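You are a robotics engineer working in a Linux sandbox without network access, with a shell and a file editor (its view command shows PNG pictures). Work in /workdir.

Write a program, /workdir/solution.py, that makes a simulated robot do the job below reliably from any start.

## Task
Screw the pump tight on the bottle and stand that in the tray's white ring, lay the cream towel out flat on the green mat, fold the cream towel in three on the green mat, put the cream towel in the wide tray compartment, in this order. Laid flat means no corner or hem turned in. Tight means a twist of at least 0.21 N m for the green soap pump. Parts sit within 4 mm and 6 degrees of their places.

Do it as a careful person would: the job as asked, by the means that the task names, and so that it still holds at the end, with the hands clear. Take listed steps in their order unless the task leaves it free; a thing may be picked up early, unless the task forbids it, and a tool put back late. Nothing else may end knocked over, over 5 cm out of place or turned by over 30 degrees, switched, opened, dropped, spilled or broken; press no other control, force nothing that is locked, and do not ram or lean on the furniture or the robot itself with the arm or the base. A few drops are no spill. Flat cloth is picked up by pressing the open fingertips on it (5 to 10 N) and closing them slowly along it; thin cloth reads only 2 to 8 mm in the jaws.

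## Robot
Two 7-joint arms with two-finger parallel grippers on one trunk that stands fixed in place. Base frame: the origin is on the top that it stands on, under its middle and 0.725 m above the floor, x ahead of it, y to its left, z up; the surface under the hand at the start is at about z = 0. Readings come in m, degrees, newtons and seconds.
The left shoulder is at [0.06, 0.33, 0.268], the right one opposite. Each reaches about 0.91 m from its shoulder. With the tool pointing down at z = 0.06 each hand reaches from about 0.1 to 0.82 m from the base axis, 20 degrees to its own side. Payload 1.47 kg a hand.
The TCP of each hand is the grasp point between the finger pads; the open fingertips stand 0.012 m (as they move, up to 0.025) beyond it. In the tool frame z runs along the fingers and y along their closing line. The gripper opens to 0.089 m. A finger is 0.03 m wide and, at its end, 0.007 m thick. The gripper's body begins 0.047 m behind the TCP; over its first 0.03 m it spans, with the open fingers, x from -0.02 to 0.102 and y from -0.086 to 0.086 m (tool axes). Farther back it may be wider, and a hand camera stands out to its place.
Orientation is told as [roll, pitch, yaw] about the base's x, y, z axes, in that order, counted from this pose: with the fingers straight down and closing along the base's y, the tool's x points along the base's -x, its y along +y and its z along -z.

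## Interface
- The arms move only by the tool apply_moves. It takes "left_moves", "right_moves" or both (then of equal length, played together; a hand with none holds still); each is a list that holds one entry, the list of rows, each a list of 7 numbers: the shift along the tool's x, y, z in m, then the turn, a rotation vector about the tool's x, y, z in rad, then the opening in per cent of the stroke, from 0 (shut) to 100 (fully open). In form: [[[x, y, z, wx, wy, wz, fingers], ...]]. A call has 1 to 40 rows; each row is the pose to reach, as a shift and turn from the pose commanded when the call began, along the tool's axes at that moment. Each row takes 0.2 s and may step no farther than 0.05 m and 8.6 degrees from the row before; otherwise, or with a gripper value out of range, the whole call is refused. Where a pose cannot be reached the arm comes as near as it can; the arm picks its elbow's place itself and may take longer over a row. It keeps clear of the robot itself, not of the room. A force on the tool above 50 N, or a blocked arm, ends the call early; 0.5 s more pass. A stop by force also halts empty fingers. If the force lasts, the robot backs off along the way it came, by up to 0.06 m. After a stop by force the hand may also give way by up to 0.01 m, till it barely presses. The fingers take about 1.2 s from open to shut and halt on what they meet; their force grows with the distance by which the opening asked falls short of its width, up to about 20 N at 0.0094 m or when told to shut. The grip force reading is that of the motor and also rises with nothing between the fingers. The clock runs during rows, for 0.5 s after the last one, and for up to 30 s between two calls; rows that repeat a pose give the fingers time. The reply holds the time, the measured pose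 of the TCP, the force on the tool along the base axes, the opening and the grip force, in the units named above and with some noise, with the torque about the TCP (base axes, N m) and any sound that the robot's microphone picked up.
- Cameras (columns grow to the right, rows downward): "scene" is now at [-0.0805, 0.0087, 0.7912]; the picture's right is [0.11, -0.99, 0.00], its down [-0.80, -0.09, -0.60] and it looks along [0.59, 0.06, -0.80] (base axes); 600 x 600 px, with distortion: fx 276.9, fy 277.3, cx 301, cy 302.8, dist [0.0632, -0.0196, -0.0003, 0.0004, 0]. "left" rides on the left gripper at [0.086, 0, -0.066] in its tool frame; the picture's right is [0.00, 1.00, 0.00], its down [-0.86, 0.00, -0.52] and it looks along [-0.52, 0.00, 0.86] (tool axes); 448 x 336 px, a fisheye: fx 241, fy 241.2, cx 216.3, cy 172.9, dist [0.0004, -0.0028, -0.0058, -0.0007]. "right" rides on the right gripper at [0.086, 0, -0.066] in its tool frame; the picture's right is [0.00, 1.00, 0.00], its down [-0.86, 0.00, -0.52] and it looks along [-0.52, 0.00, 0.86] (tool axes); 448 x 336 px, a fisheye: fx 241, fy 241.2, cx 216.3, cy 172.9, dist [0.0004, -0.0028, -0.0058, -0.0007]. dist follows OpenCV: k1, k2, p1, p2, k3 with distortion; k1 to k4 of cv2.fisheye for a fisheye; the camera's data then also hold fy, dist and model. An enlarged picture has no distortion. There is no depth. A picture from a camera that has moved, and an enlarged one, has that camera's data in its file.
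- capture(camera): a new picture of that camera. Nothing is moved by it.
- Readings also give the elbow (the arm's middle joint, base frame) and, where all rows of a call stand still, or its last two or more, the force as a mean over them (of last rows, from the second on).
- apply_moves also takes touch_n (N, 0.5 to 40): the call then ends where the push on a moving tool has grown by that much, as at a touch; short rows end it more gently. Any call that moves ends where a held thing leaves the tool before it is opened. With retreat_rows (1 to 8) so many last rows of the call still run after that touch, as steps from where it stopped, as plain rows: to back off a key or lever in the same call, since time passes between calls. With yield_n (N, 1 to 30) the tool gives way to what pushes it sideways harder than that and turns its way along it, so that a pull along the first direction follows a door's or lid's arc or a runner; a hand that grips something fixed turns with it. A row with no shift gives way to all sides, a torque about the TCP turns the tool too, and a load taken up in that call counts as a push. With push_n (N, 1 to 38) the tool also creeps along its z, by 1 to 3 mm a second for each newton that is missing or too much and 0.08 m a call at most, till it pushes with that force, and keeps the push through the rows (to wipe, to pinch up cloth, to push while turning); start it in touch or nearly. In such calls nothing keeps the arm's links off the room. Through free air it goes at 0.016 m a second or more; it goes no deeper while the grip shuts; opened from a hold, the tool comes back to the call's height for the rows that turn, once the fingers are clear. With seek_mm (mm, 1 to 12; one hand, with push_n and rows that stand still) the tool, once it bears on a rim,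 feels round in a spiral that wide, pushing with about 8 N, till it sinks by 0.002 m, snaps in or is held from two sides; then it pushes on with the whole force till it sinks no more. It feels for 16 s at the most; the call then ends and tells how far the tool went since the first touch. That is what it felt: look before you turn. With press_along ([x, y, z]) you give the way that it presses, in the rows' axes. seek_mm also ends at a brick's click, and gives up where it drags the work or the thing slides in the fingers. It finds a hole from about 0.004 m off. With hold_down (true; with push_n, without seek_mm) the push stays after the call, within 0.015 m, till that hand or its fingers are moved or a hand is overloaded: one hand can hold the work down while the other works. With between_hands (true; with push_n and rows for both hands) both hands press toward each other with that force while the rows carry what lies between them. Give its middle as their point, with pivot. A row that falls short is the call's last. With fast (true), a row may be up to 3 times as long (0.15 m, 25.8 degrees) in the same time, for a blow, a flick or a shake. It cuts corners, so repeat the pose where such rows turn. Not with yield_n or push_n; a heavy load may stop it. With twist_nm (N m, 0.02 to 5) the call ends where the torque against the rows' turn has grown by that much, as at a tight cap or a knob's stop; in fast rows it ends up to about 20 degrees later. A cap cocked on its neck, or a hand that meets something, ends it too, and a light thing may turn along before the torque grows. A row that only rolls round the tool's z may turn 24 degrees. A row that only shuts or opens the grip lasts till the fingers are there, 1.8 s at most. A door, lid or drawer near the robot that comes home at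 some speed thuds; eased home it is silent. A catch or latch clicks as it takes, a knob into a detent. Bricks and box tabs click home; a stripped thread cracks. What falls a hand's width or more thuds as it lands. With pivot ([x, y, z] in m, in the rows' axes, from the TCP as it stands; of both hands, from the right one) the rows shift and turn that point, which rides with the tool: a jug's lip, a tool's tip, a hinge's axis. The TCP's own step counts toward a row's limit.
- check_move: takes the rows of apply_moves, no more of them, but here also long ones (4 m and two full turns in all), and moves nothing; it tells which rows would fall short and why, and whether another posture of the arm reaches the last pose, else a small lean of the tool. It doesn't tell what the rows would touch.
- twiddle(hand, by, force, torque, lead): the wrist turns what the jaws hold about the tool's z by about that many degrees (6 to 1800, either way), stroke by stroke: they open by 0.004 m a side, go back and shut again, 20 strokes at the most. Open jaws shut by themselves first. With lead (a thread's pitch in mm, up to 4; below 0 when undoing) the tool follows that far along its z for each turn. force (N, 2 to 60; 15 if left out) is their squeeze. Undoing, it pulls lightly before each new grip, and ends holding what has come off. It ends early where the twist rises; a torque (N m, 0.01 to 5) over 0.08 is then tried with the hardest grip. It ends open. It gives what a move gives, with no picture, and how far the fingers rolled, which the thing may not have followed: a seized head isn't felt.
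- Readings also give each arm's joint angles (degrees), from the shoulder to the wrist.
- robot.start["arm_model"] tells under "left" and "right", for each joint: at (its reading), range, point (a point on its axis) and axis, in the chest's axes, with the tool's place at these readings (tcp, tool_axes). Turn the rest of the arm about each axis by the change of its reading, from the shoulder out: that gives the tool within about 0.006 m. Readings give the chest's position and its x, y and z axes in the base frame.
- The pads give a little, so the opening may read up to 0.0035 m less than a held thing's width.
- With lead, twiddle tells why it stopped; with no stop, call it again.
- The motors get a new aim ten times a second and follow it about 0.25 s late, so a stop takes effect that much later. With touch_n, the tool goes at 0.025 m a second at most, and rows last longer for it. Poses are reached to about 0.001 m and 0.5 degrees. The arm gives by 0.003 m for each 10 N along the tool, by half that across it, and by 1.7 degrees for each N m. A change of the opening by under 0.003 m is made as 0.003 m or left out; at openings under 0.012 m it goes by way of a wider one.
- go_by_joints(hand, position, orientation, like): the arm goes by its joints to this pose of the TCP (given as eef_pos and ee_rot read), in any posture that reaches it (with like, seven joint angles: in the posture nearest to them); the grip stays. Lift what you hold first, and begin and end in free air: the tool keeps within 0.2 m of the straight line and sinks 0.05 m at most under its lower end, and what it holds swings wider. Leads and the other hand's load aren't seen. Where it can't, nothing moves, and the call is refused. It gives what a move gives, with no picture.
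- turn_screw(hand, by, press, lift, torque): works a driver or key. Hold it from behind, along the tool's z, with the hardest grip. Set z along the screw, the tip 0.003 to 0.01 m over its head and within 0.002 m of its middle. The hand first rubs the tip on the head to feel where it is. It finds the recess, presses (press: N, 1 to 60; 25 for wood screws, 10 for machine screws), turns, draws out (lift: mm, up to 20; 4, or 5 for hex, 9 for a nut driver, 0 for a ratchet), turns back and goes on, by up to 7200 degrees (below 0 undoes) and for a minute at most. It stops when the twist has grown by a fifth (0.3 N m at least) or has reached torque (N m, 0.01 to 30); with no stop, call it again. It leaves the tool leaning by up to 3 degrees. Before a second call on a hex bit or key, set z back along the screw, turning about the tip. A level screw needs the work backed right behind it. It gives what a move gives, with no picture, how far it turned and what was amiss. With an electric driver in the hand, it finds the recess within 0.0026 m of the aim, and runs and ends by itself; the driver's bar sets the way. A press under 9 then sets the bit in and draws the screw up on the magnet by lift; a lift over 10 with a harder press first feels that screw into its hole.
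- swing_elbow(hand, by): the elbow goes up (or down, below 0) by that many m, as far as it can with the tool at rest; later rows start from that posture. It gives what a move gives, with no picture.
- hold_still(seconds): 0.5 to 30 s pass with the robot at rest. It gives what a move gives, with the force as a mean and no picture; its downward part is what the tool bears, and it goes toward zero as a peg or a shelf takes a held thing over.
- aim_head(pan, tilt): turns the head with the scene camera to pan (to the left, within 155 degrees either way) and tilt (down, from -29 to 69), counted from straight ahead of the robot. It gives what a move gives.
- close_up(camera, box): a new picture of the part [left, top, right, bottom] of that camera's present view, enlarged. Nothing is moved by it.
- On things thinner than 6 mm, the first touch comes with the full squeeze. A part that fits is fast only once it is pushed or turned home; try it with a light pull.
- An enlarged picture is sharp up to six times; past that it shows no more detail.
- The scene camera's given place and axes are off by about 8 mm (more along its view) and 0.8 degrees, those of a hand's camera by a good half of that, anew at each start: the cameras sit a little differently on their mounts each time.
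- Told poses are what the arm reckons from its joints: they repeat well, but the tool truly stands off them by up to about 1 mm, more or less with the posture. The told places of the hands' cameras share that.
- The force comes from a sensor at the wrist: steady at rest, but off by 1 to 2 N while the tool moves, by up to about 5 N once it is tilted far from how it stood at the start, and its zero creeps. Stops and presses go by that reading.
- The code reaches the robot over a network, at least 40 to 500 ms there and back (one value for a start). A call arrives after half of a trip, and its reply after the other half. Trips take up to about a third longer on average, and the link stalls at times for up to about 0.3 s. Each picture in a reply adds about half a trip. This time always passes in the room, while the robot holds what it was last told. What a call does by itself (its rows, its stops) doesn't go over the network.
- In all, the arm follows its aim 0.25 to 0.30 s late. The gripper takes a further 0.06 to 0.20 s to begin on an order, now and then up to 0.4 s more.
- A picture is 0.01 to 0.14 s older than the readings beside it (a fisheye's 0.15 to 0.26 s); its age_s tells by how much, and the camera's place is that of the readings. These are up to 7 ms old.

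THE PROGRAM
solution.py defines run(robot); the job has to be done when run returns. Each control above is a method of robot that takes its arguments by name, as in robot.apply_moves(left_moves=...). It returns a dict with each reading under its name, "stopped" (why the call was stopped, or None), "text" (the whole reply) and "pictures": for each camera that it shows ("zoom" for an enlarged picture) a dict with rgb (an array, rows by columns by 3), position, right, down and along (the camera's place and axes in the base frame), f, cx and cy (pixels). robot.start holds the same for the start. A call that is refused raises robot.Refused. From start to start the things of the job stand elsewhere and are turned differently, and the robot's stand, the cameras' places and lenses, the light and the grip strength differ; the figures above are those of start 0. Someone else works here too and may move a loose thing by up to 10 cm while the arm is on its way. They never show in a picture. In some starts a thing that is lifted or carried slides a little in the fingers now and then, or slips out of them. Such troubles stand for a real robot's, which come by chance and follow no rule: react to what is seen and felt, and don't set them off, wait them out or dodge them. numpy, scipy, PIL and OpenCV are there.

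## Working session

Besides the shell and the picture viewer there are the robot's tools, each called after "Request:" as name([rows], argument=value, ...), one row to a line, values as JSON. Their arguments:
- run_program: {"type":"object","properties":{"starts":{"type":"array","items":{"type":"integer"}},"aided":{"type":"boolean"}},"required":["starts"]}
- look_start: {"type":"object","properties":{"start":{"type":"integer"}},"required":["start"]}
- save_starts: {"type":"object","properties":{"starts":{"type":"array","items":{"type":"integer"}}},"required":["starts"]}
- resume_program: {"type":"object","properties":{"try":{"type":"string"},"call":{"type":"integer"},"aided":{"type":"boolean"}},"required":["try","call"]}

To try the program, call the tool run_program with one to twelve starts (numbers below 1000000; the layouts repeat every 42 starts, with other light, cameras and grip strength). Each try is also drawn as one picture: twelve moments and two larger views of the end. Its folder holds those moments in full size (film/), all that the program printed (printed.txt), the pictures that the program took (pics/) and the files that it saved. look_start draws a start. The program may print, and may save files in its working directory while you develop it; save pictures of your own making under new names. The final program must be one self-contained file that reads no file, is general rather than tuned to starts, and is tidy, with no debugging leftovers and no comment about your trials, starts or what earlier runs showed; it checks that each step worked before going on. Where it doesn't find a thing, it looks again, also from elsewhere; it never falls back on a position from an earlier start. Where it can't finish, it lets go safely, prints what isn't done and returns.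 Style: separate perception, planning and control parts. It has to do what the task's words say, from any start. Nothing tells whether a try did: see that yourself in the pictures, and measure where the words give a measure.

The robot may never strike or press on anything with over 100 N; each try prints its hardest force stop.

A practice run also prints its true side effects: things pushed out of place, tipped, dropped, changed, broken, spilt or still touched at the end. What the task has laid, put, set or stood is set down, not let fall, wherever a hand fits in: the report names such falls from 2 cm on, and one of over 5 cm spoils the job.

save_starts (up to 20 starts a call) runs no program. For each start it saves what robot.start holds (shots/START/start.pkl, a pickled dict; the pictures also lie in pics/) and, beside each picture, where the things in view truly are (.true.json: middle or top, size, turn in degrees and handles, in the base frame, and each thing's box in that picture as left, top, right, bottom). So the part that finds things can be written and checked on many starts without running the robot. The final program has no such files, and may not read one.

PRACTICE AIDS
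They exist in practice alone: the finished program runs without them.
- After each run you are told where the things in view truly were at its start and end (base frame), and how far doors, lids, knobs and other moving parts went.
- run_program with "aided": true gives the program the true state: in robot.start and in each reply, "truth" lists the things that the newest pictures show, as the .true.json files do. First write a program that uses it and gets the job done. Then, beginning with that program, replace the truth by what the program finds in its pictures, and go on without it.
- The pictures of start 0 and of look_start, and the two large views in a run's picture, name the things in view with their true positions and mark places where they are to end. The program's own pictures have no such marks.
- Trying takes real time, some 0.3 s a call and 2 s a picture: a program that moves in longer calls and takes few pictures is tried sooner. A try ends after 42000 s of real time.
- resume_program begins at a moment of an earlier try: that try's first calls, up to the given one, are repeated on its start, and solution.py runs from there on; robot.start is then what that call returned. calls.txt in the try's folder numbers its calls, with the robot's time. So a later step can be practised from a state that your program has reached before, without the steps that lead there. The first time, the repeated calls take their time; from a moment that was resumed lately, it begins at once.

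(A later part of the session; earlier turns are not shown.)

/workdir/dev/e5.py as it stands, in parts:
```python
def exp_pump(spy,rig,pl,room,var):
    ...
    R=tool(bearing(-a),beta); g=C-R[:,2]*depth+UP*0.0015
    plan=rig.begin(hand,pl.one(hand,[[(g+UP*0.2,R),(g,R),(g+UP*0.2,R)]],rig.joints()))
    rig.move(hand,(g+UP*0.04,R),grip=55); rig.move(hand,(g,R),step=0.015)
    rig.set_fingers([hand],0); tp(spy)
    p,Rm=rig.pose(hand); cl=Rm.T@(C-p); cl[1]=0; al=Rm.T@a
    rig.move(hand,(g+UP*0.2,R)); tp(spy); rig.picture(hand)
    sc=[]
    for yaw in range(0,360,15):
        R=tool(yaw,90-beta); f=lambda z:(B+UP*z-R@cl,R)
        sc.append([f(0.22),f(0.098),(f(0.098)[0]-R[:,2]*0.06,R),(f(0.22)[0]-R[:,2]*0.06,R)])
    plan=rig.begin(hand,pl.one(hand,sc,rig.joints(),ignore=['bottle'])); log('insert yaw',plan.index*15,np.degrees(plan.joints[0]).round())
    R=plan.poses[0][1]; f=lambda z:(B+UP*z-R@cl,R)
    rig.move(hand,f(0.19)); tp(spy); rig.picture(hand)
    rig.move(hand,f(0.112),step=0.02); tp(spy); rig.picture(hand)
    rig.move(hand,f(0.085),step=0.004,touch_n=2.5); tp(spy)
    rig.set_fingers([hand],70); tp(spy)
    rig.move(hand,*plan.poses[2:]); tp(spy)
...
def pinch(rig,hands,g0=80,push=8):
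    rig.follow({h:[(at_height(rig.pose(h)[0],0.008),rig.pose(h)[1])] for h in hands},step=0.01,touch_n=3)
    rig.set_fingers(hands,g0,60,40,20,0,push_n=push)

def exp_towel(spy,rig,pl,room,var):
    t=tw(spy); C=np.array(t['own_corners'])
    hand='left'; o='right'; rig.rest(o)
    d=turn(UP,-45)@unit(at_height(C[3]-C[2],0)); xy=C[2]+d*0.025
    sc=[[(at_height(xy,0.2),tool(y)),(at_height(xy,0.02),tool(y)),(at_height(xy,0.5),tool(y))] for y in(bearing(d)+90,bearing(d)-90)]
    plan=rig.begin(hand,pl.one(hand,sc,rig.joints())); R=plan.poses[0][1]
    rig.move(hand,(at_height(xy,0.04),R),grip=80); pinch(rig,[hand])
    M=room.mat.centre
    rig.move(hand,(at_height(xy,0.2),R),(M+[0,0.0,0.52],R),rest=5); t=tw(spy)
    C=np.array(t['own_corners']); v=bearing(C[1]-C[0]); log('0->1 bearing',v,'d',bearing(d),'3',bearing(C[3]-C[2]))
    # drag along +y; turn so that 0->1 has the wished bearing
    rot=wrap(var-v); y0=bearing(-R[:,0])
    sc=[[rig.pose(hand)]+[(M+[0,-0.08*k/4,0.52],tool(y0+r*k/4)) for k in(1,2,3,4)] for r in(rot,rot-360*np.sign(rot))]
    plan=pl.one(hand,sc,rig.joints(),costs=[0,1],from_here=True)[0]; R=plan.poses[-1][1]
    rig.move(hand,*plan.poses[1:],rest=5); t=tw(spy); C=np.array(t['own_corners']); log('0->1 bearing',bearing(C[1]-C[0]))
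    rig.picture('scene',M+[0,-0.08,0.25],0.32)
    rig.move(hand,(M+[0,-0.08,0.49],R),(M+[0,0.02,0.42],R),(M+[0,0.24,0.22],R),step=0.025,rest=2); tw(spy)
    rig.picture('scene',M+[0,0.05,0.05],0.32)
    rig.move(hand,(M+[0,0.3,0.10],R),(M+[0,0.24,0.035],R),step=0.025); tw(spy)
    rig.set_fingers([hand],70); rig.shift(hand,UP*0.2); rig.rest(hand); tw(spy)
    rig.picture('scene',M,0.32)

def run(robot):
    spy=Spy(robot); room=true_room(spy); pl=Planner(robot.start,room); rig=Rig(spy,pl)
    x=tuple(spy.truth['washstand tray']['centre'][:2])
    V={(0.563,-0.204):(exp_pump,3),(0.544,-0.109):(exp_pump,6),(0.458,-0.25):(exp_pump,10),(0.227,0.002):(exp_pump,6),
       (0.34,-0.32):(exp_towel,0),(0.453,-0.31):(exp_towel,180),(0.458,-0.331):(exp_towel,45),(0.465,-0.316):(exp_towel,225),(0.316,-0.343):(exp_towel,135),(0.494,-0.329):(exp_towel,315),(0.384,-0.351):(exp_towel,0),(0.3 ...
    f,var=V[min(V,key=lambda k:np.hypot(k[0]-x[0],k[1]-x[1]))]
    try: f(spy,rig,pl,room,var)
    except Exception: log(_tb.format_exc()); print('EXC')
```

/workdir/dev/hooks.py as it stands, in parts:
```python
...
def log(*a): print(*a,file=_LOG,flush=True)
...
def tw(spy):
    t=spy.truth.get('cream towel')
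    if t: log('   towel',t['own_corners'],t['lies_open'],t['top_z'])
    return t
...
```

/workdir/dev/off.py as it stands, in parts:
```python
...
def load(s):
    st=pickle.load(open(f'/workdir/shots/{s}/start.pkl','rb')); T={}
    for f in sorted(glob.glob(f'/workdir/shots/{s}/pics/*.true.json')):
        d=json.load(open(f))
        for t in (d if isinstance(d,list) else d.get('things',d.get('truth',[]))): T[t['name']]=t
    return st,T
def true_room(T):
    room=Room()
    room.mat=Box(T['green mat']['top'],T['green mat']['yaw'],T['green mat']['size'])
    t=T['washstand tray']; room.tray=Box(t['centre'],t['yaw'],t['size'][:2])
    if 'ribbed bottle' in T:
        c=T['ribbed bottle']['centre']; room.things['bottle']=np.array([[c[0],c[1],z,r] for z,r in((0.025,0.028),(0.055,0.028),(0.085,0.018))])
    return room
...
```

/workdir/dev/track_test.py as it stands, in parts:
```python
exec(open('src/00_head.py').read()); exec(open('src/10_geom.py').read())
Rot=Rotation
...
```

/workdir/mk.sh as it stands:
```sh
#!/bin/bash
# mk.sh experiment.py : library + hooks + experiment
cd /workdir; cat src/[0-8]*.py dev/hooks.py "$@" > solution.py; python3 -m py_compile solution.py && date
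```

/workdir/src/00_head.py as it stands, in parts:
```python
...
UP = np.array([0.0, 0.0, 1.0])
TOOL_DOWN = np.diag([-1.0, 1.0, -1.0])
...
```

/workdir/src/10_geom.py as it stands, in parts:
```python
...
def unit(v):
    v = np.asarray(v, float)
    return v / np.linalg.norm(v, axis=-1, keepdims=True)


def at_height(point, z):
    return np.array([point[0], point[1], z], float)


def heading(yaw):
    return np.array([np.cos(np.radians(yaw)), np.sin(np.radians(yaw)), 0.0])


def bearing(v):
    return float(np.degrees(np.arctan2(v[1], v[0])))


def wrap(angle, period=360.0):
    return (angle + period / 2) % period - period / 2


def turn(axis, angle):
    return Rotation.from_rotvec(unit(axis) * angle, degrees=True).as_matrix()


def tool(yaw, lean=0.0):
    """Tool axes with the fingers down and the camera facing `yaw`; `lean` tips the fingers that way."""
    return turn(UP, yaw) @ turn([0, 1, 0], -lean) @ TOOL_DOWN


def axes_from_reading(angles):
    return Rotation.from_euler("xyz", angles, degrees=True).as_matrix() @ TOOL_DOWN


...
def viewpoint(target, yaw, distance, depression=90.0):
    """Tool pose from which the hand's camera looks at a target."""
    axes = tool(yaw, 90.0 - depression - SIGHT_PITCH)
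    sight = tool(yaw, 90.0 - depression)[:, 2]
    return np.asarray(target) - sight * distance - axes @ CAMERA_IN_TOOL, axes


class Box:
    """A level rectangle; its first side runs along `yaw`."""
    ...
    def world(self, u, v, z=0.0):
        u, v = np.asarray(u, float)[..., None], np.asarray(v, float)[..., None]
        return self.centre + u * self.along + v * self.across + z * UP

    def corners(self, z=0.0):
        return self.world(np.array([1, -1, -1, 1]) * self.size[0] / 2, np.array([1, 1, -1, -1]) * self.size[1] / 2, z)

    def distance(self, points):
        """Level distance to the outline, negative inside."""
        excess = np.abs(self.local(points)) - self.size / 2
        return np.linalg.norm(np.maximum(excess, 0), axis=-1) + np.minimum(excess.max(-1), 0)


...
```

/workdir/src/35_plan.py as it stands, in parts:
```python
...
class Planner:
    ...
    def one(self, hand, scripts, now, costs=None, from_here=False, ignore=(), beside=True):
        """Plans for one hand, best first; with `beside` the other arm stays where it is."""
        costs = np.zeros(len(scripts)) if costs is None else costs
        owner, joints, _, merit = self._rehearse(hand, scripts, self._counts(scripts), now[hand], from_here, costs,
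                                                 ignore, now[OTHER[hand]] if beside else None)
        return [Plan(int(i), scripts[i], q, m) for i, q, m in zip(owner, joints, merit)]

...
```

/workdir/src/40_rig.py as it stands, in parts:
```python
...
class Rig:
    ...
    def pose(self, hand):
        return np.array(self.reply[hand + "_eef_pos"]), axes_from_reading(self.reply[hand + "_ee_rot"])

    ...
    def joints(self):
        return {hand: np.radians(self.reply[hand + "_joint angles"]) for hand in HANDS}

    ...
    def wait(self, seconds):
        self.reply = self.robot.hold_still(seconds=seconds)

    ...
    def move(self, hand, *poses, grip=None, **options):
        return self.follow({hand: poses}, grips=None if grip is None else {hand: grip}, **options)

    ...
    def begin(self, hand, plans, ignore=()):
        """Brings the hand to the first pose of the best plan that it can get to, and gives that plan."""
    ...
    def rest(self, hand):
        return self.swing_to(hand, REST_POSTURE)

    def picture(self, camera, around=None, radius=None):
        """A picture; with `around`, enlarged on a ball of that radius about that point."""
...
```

```bash
cd /workdir; cat tile.py; ls runs; ls runs/009_start16; grep towel runs/009_start16/log.txt runs/009_start20/log.txt runs/009_start21/log.txt | cut -c1-250; grep bearing runs/009_start*/log.txt | cut -c1-150; python3 - <<'EOF'
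exec(open('/workdir/dev/off.py').read())
st,T=load(16); print(T['cream towel']); print(T['wide tray compartment']); print(T['washstand tray'])
EOF
```

```text
import sys,cv2,numpy as np
# tile.py out cols height files...
out,cols,H=sys.argv[1],int(sys.argv[2]),int(sys.argv[3])
ims=[]
for f in sys.argv[4:]:
    im=cv2.imread(f)
    if im is None: continue
    im=cv2.resize(im,(round(im.shape[1]*H/im.shape[0]),H),interpolation=cv2.INTER_AREA if H<im.shape[0] else cv2.INTER_CUBIC)
    cv2.putText(im,f.split('/')[-1][:-4],(4,14),0,0.5,(0,255,255),1)
    ims.append(im)
rows=[np.hstack(ims[i:i+cols]) for i in range(0,len(ims),cols)]
W=max(r.shape[1] for r in rows)
cv2.imwrite(out,np.vstack([np.pad(r,((0,0),(0,W-r.shape[1]),(0,0))) for r in rows]))
002_start1
005_start0
006_start2
007_start14
007_start2
007_start8
007_start9
008_start1
008_start3
008_start5
008_start7
009_start0
009_start1
009_start11
009_start14
009_start16
009_start18
009_start2
009_start20
009_start21
009_start4
009_start8
009_start9
calls.txt
film
film.png
log.txt
pics
printed.txt
solution.py
runs/009_start16/log.txt:   towel [[0.212, 0.043, 0.006], [0.347, -0.014, 0.003], [0.434, -0.03, 0.007], [0.236, 0.094, 0.062]] 0.32 0.062
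runs/009_start16/log.txt:   towel [[0.333, -0.032, 0.047], [0.506, 0.058, 0.15], [0.383, 0.017, 0.499], [0.342, -0.071, 0.293]] 0.1 0.513
runs/009_start16/log.txt:  File "solution.py", line 660, in exp_towel
runs/009_start20/log.txt:   towel [[0.229, 0.085, 0.006], [0.362, 0.022, 0.003], [0.417, -0.032, 0.005], [0.249, 0.128, 0.058]] 0.32 0.058
runs/009_start20/log.txt:   towel [[0.342, -0.013, 0.038], [0.508, 0.023, 0.136], [0.384, 0.021, 0.496], [0.407, -0.046, 0.303]] 0.1 0.514
runs/009_start20/log.txt:  File "solution.py", line 660, in exp_towel
runs/009_start21/log.txt:   towel [[0.226, 0.057, 0.007], [0.327, 0.025, 0.021], [0.457, 0.022, 0.006], [0.243, 0.098, 0.057]] 0.32 0.057
runs/009_start21/log.txt:   towel [[0.326, -0.012, 0.043], [0.465, 0.078, 0.132], [0.387, 0.02, 0.497], [0.345, -0.074, 0.297]] 0.11 0.512
runs/009_start21/log.txt:  File "solution.py", line 660, in exp_towel
runs/009_start16/log.txt:0->1 bearing 27.484858519613 d 102.94262426579456 3 -114.98123960621602
runs/009_start20/log.txt:0->1 bearing 12.236111509416336 d 91.39718102729637 3 -71.05349531049097
runs/009_start21/log.txt:0->1 bearing 32.92233083763577 d 115.44800482675943 3 -114.07549825507886
{'name': 'cream towel', 'centre': [0.322, 0.087, 0.019], 'corners': [[0.434, -0.03, 0.007], [0.446, 0.06, 0.003], [0.29, 0.2, 0.011], [0.212, 0.043, 0.006]], 'top_z': 0.062, 'own_corners': [[0.212, 0.043, 0.006], [0.347, -0.014, 0.003], [0.434, -0.03, 0.007], [0.236, 0.094, 0.062]], 'lies_open': 0.32, 'box': [194, 287, 259, 357]}
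{'name': 'wide tray compartment', 'top': [0.325, -0.31, 0.005], 'size': [0.178, 0.306], 'yaw': 75.0}
{'name': 'washstand tray', 'centre': [0.316, -0.343, 0.01], 'size': [0.26, 0.32, 0.02], 'yaw': 75.0, 'tilt': 0, 'foot_top_z': [0.0, 0.02], 'box': [315, 255, 386, 338]}
```

View /workdir/runs/009_start16/film.png

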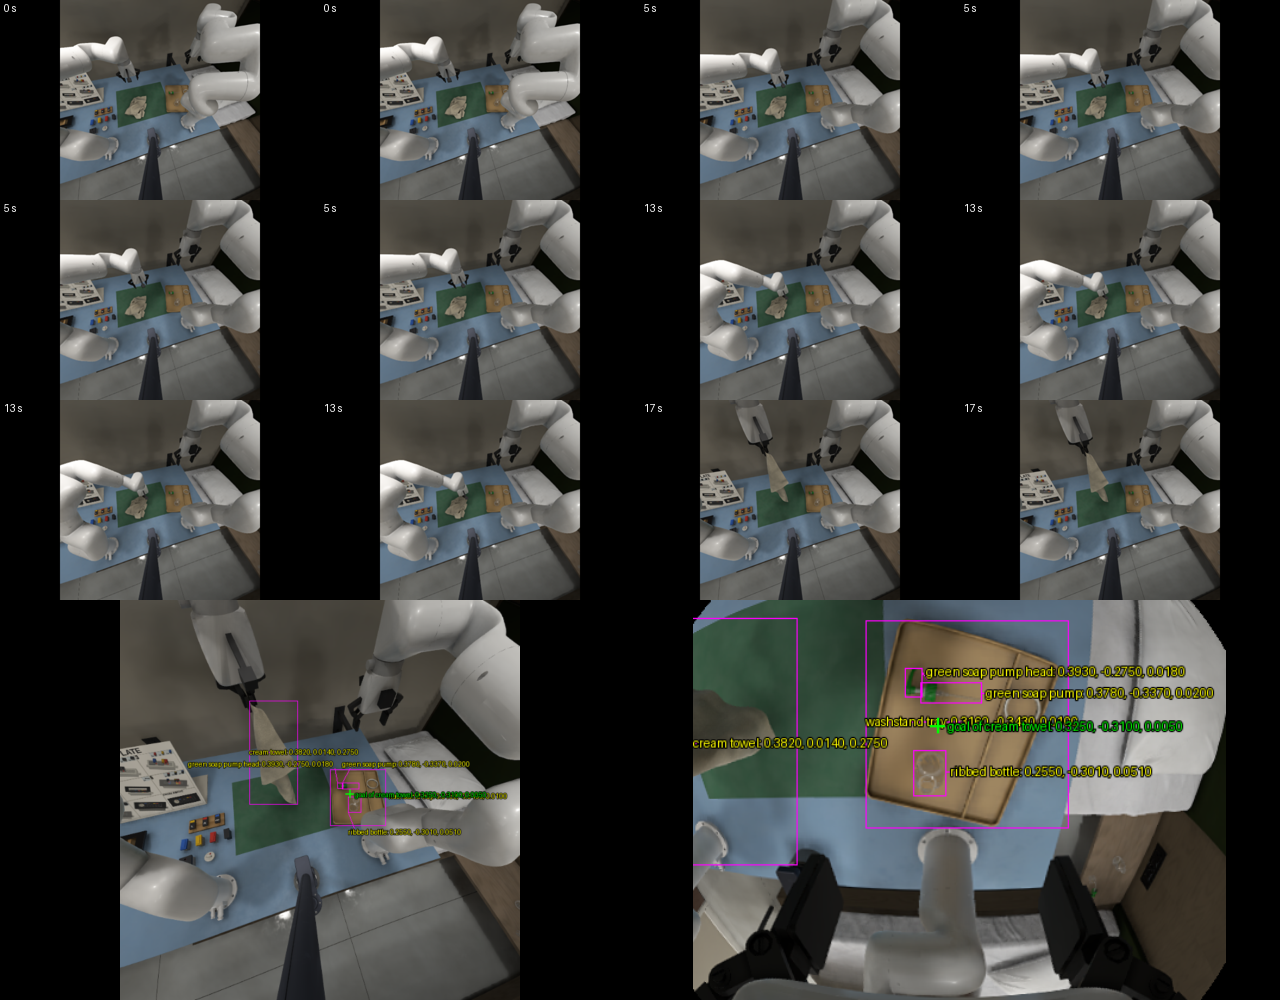

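```bash
cd /workdir; cat > /tmp/t2.py <<'EOF'
exec(open('/workdir/dev/off.py').read())
out=[]
for s in range(42):
    st,T=load(s); room=true_room(T); mat,tray=room.mat,room.tray
    g=np.linspace(-1,1,13); edge=np.array([(a,b) for a in g for b in g if abs(a)==1 or abs(b)==1])*[0.2,0.12]
    res={}
    for yaw in range(0,180,5):
        b=Box([0,0],yaw,[0.4,0.24]); E=b.world(edge[:,0],edge[:,1])
        u,v=np.meshgrid(np.arange(-0.14,0.141,0.005),np.arange(-0.1,0.101,0.005)); Cs=mat.world(u.ravel(),v.ravel())
        P=Cs[:,None]+E[None]
        m1=-mat.distance(P).max(1); m2=tray.distance(P).min(1)-0.01
        m3=b.distance(-Cs)-0.055
        m=np.minimum(m1,np.minimum(m2,m3)); i=m.argmax(); res[yaw]=(m[i],Cs[i,:2])
    best=max(res,key=lambda y:res[y][0])
    print(s,'best',best,round(res[best][0],3),res[best][1].round(3),'| y0',round(res[0][0],3),'y90',round(res[90][0],3),res[90][1].round(3),'y45',round(res[45][0],3),'y135',round(res[135][0],3))
    im=np.full((200,200,3),255,np.uint8); f=lambda P:np.stack([100-P[:,1]*160,170-P[:,0]*160],1).astype(np.int32)
    cv2.fillPoly(im,[f(mat.corners())],(80,160,60)); cv2.fillPoly(im,[f(tray.corners())],(90,150,200)); cv2.circle(im,(100,170),7,(0,0,0),-1)
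    cv2.polylines(im,[f(Box(res[best][1],best,[0.4,0.24]).corners())],True,(0,0,255)); cv2.putText(im,str(s),(3,14),0,0.5,(0,0,0))
    for sy in(-1,1): cv2.circle(im,tuple(f(np.array([[0.06,0.33*sy]]))[0]),9,(150,150,150),-1)
    out.append(im[30:,10:190].copy()); cv2.putText(out[-1],str(s),(3,14),0,0.5,(0,0,0))
cv2.imwrite('v/fit.png',np.vstack([np.hstack(out[i:i+7]) for i in range(0,42,7)]))
EOF
python3 /tmp/t2.py
```

```text
0 best 95 0.0 [0.325 0.16 ] | y0 -0.0 y90 0.0 [0.305 0.165] y45 -0.026 y135 -0.026
1 best 90 -0.0 [ 0.175 -0.015] | y0 -0.035 y90 -0.0 [ 0.175 -0.015] y45 -0.026 y135 -0.041
2 best 90 0.006 [0.455 0.06 ] | y0 -0.0 y90 0.006 [0.455 0.06 ] y45 -0.026 y135 -0.026
3 best 90 -0.0 [ 0.175 -0.015] | y0 -0.045 y90 -0.0 [ 0.175 -0.015] y45 -0.03 y135 -0.045
4 best 90 0.035 [0.34  0.135] | y0 -0.0 y90 0.035 [0.34  0.135] y45 -0.026 y135 -0.026
5 best 90 -0.005 [ 0.17 -0.02] | y0 -0.04 y90 -0.005 [ 0.17 -0.02] y45 -0.026 y135 -0.044
6 best 90 0.043 [0.37  0.075] | y0 -0.0 y90 0.043 [0.37  0.075] y45 -0.026 y135 -0.026
7 best 90 -0.0 [ 0.175 -0.015] | y0 -0.017 y90 -0.0 [ 0.175 -0.015] y45 -0.026 y135 -0.041
8 best 90 0.015 [0.445 0.05 ] | y0 -0.0 y90 0.015 [0.445 0.05 ] y45 -0.026 y135 -0.026
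9 best 90 0.016 [0.335 0.05 ] | y0 -0.0 y90 0.016 [0.335 0.05 ] y45 -0.026 y135 -0.026
10 best 90 -0.0 [ 0.175 -0.015] | y0 -0.06 y90 -0.0 [ 0.175 -0.015] y45 -0.044 y135 -0.036
11 best 90 -0.0 [0.625 0.015] | y0 -0.005 y90 -0.0 [0.625 0.015] y45 -0.026 y135 -0.031
12 best 0 -0.0 [0.335 0.1  ] | y0 -0.0 y90 -0.015 [0.245 0.03 ] y45 -0.031 y135 -0.028
13 best 0 0.014 [ 0.555 -0.05 ] | y0 0.014 y90 -0.0 [0.51  0.015] y45 -0.026 y135 -0.026
14 best 90 0.007 [0.315 0.06 ] | y0 -0.0 y90 0.007 [0.315 0.06 ] y45 -0.026 y135 -0.026
15 best 90 -0.0 [ 0.175 -0.015] | y0 -0.015 y90 -0.0 [ 0.175 -0.015] y45 -0.026 y135 -0.036
16 best 90 0.03 [0.43  0.035] | y0 -0.0 y90 0.03 [0.43  0.035] y45 -0.026 y135 -0.026
17 best 85 -0.015 [ 0.16 -0.01] | y0 -0.044 y90 -0.02 [ 0.155 -0.015] y45 -0.029 y135 -0.056
18 best 0 -0.0 [0.385 0.15 ] | y0 -0.0 y90 -0.002 [0.32 0.07] y45 -0.026 y135 -0.026
19 best 85 -0.017 [ 0.16 -0.02] | y0 -0.035 y90 -0.02 [ 0.155 -0.005] y45 -0.026 y135 -0.048
20 best 85 0.005 [0.44  0.055] | y0 -0.0 y90 0.005 [0.31  0.065] y45 -0.026 y135 -0.026
21 best 90 0.02 [0.44 0.05] | y0 -0.0 y90 0.02 [0.44 0.05] y45 -0.026 y135 -0.026
22 best 0 -0.0 [0.385 0.2  ] | y0 -0.0 y90 -0.002 [0.325 0.12 ] y45 -0.026 y135 -0.026
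23 best 90 -0.0 [ 0.175 -0.015] | y0 -0.04 y90 -0.0 [ 0.175 -0.015] y45 -0.026 y135 -0.041
24 best 90 -0.0 [ 0.175 -0.015] | y0 -0.015 y90 -0.0 [ 0.175 -0.015] y45 -0.026 y135 -0.045
25 best 90 0.02 [0.28 0.1 ] | y0 -0.0 y90 0.02 [0.28 0.1 ] y45 -0.026 y135 -0.026
26 best 90 0.015 [0.32  0.055] | y0 -0.0 y90 0.015 [0.32  0.055] y45 -0.026 y135 -0.026
27 best 90 -0.005 [ 0.17 -0.02] | y0 -0.036 y90 -0.005 [ 0.17 -0.02] y45 -0.026 y135 -0.043
28 best 0 -0.0 [0.335 0.1  ] | y0 -0.0 y90 -0.025 [0.24 0.04] y45 -0.031 y135 -0.051
29 best 0 -0.0 [ 0.385 -0.05 ] | y0 -0.0 y90 -0.0 [ 0.465 -0.13 ] y45 -0.027 y135 -0.026
30 best 95 0.0 [0.325 0.06 ] | y0 -0.0 y90 0.0 [0.305 0.07 ] y45 -0.026 y135 -0.026
31 best 90 0.015 [0.32 0.15] | y0 -0.0 y90 0.015 [0.32 0.15] y45 -0.026 y135 -0.026
32 best 90 0.014 [0.32  0.055] | y0 -0.0 y90 0.014 [0.32  0.055] y45 -0.026 y135 -0.026
33 best 90 0.02 [0.325 0.15 ] | y0 -0.0 y90 0.02 [0.325 0.15 ] y45 -0.026 y135 -0.026
34 best 0 -0.0 [0.385 0.15 ] | y0 -0.0 y90 -0.001 [0.385 0.07 ] y45 -0.026 y135 -0.026
35 best 90 -0.0 [ 0.175 -0.015] | y0 -0.042 y90 -0.0 [ 0.175 -0.015] y45 -0.027 y135 -0.044
36 best 90 -0.008 [ 0.17 -0.02] | y0 -0.06 y90 -0.008 [ 0.17 -0.02] y45 -0.036 y135 -0.062
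37 best 90 0.0 [0.305 0.07 ] | y0 -0.0 y90 0.0 [0.305 0.07 ] y45 -0.026 y135 -0.026
38 best 90 -0.0 [0.65  0.015] | y0 -0.026 y90 -0.0 [0.65  0.015] y45 -0.031 y135 -0.051
39 best 90 0.008 [0.315 0.06 ] | y0 -0.0 y90 0.008 [0.315 0.06 ] y45 -0.026 y135 -0.026
40 best 0 -0.0 [0.385 0.25 ] | y0 -0.0 y90 -0.011 [0.295 0.175] y45 -0.026 y135 -0.041
41 best 90 -0.0 [ 0.175 -0.015] | y0 -0.059 y90 -0.0 [ 0.175 -0.015] y45 -0.039 y135 -0.048
```

View /workdir/v/fit.png

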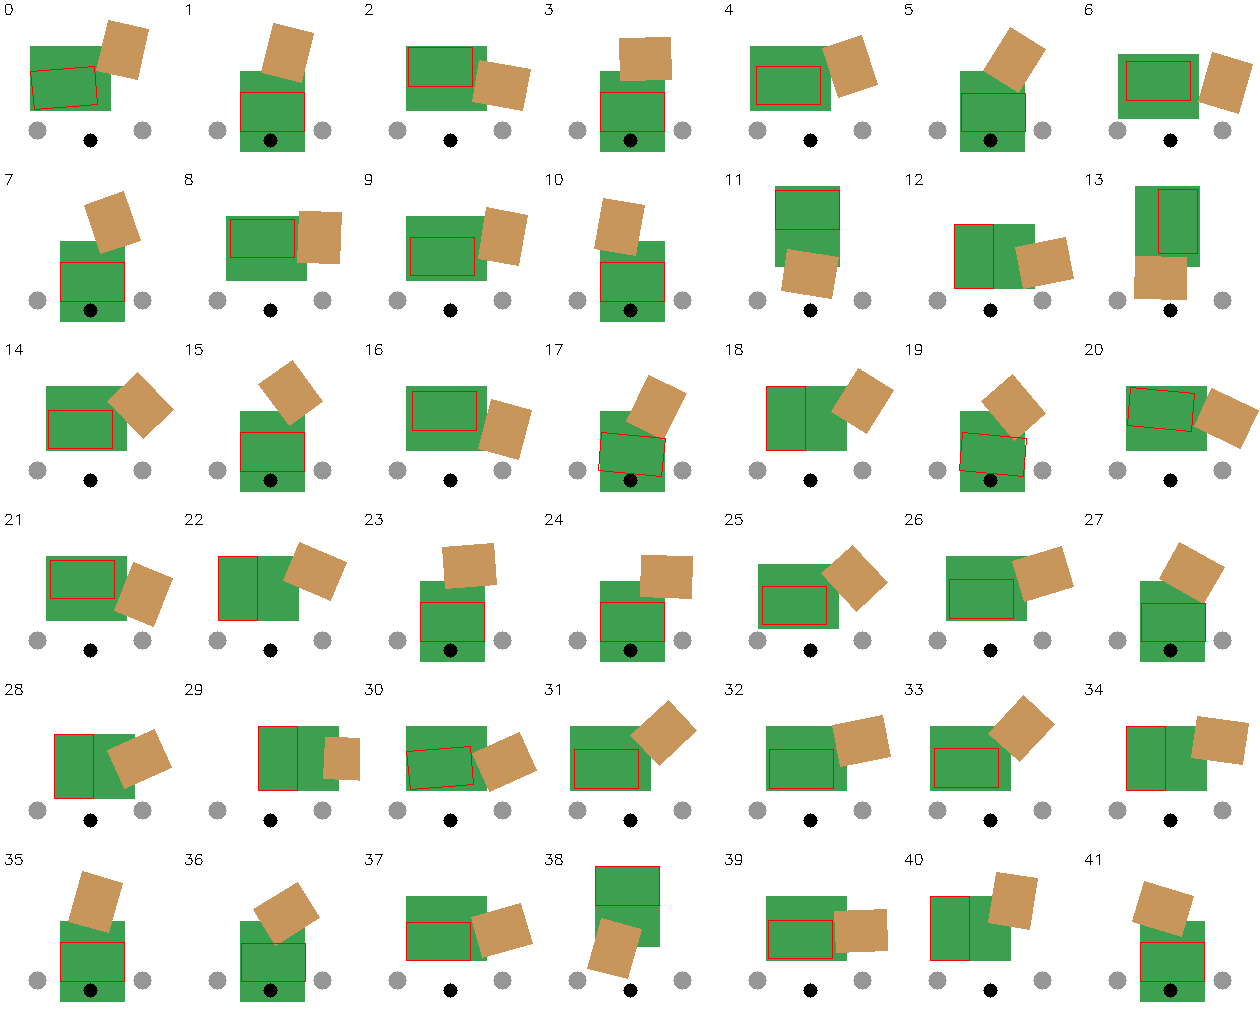

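```bash
cd /workdir; python3 - <<'EOF'
p='src/10_geom.py'; s=open(p).read()
a=s.index('def tool('); b=s.index('def axes_from_reading')
s=s[:a]+'''def tool(yaw, lean=0.0, towards=None):
    """Tool axes with the fingers down and the camera facing `yaw`; `lean` tips the fingers that way, or `towards`."""
    return turn(heading((yaw if towards is None else towards) + 90), -lean) @ turn(UP, yaw) @ TOOL_DOWN


'''+s[b:]
open(p,'w').write(s)
s=open('dev/e5.py').read()
s=s.replace('R=tool(yaw,90-beta); f=lambda','R=tool(yaw,beta-90); f=lambda')
a=s.index('def exp_towel'); b=s.index('def run(')
s=s[:a]+'''def out(rig,hand,p): return bearing(p-rig.planner.arms[hand].shoulder)
def top_view(spy,rig,pl,hand,target,dist=0.36):
    sc=[[viewpoint(target,y,dist,dep)] for y in range(0,360,30) for dep in(90,75,60)]
    rig.begin(hand,pl.one(hand,sc,rig.joints(),costs=[(90-dep)/30 for y in range(0,360,30) for dep in(90,75,60)]))
    rig.wait(0.5); return rig.picture(hand)
def exp_towel(spy,rig,pl,room,var):
    t=tw(spy); C=np.array(t['own_corners'])
    hand='left'; o='right'; rig.rest(o)
    d=turn(UP,-45)@unit(at_height(C[3]-C[2],0)); xy=C[2]+d*0.025
    M=room.mat.centre+[0,-0.03,0]; H=M+UP*0.52; az=out(rig,hand,H)
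    sc=[[(at_height(xy,0.2),tool(y)),(at_height(xy,0.02),tool(y)),(at_height(xy,0.15),tool(y)),(H,tool(y,25,az))] for y in(bearing(d)+90,bearing(d)-90)]
    plan=rig.begin(hand,pl.one(hand,sc,rig.joints())); R=plan.poses[0][1]; y0=bearing(-R[:,0])
    rig.move(hand,(at_height(xy,0.04),R),grip=80); pinch(rig,[hand])
    rig.move(hand,*plan.poses[2:],rest=5); t=tw(spy)
    C=np.array(t['own_corners']); v=bearing(C[1]-C[0]); log('0->1 bearing',v,'d',bearing(d),'3',bearing(C[3]-C[2]))
    rot=wrap(var-v)
    sc=[[rig.pose(hand)]+[(H,tool(y0+r*k/4,25,az)) for k in(1,2,3,4)] for r in(rot,rot-360*np.sign(rot))]
    plan=pl.one(hand,sc,rig.joints(),costs=[0,1],from_here=True)[0]; R=plan.poses[-1][1]
    rig.move(hand,*plan.poses[1:],rest=5); t=tw(spy); C=np.array(t['own_corners']); log('0->1 bearing',bearing(C[1]-C[0]))
    rig.picture('scene',M+[0,0,0.25],0.32)
    rig.move(hand,(M+[0,-0.04,0.49],R),(M+[0,0.04,0.42],R),(M+[0,0.29,0.24],R),step=0.025,rest=2); t=tw(spy)
    rig.picture('scene',M+[0,0.05,0.05],0.32)
    C=np.array(t['own_corners']); top_view(spy,rig,pl,o,at_height((C[0]+C[1])/2,0),0.3)

'''+s[b:]
open('dev/e6.py','w').write(s)
EOF
./mk.sh dev/e6.py
```

```text
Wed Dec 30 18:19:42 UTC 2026
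```

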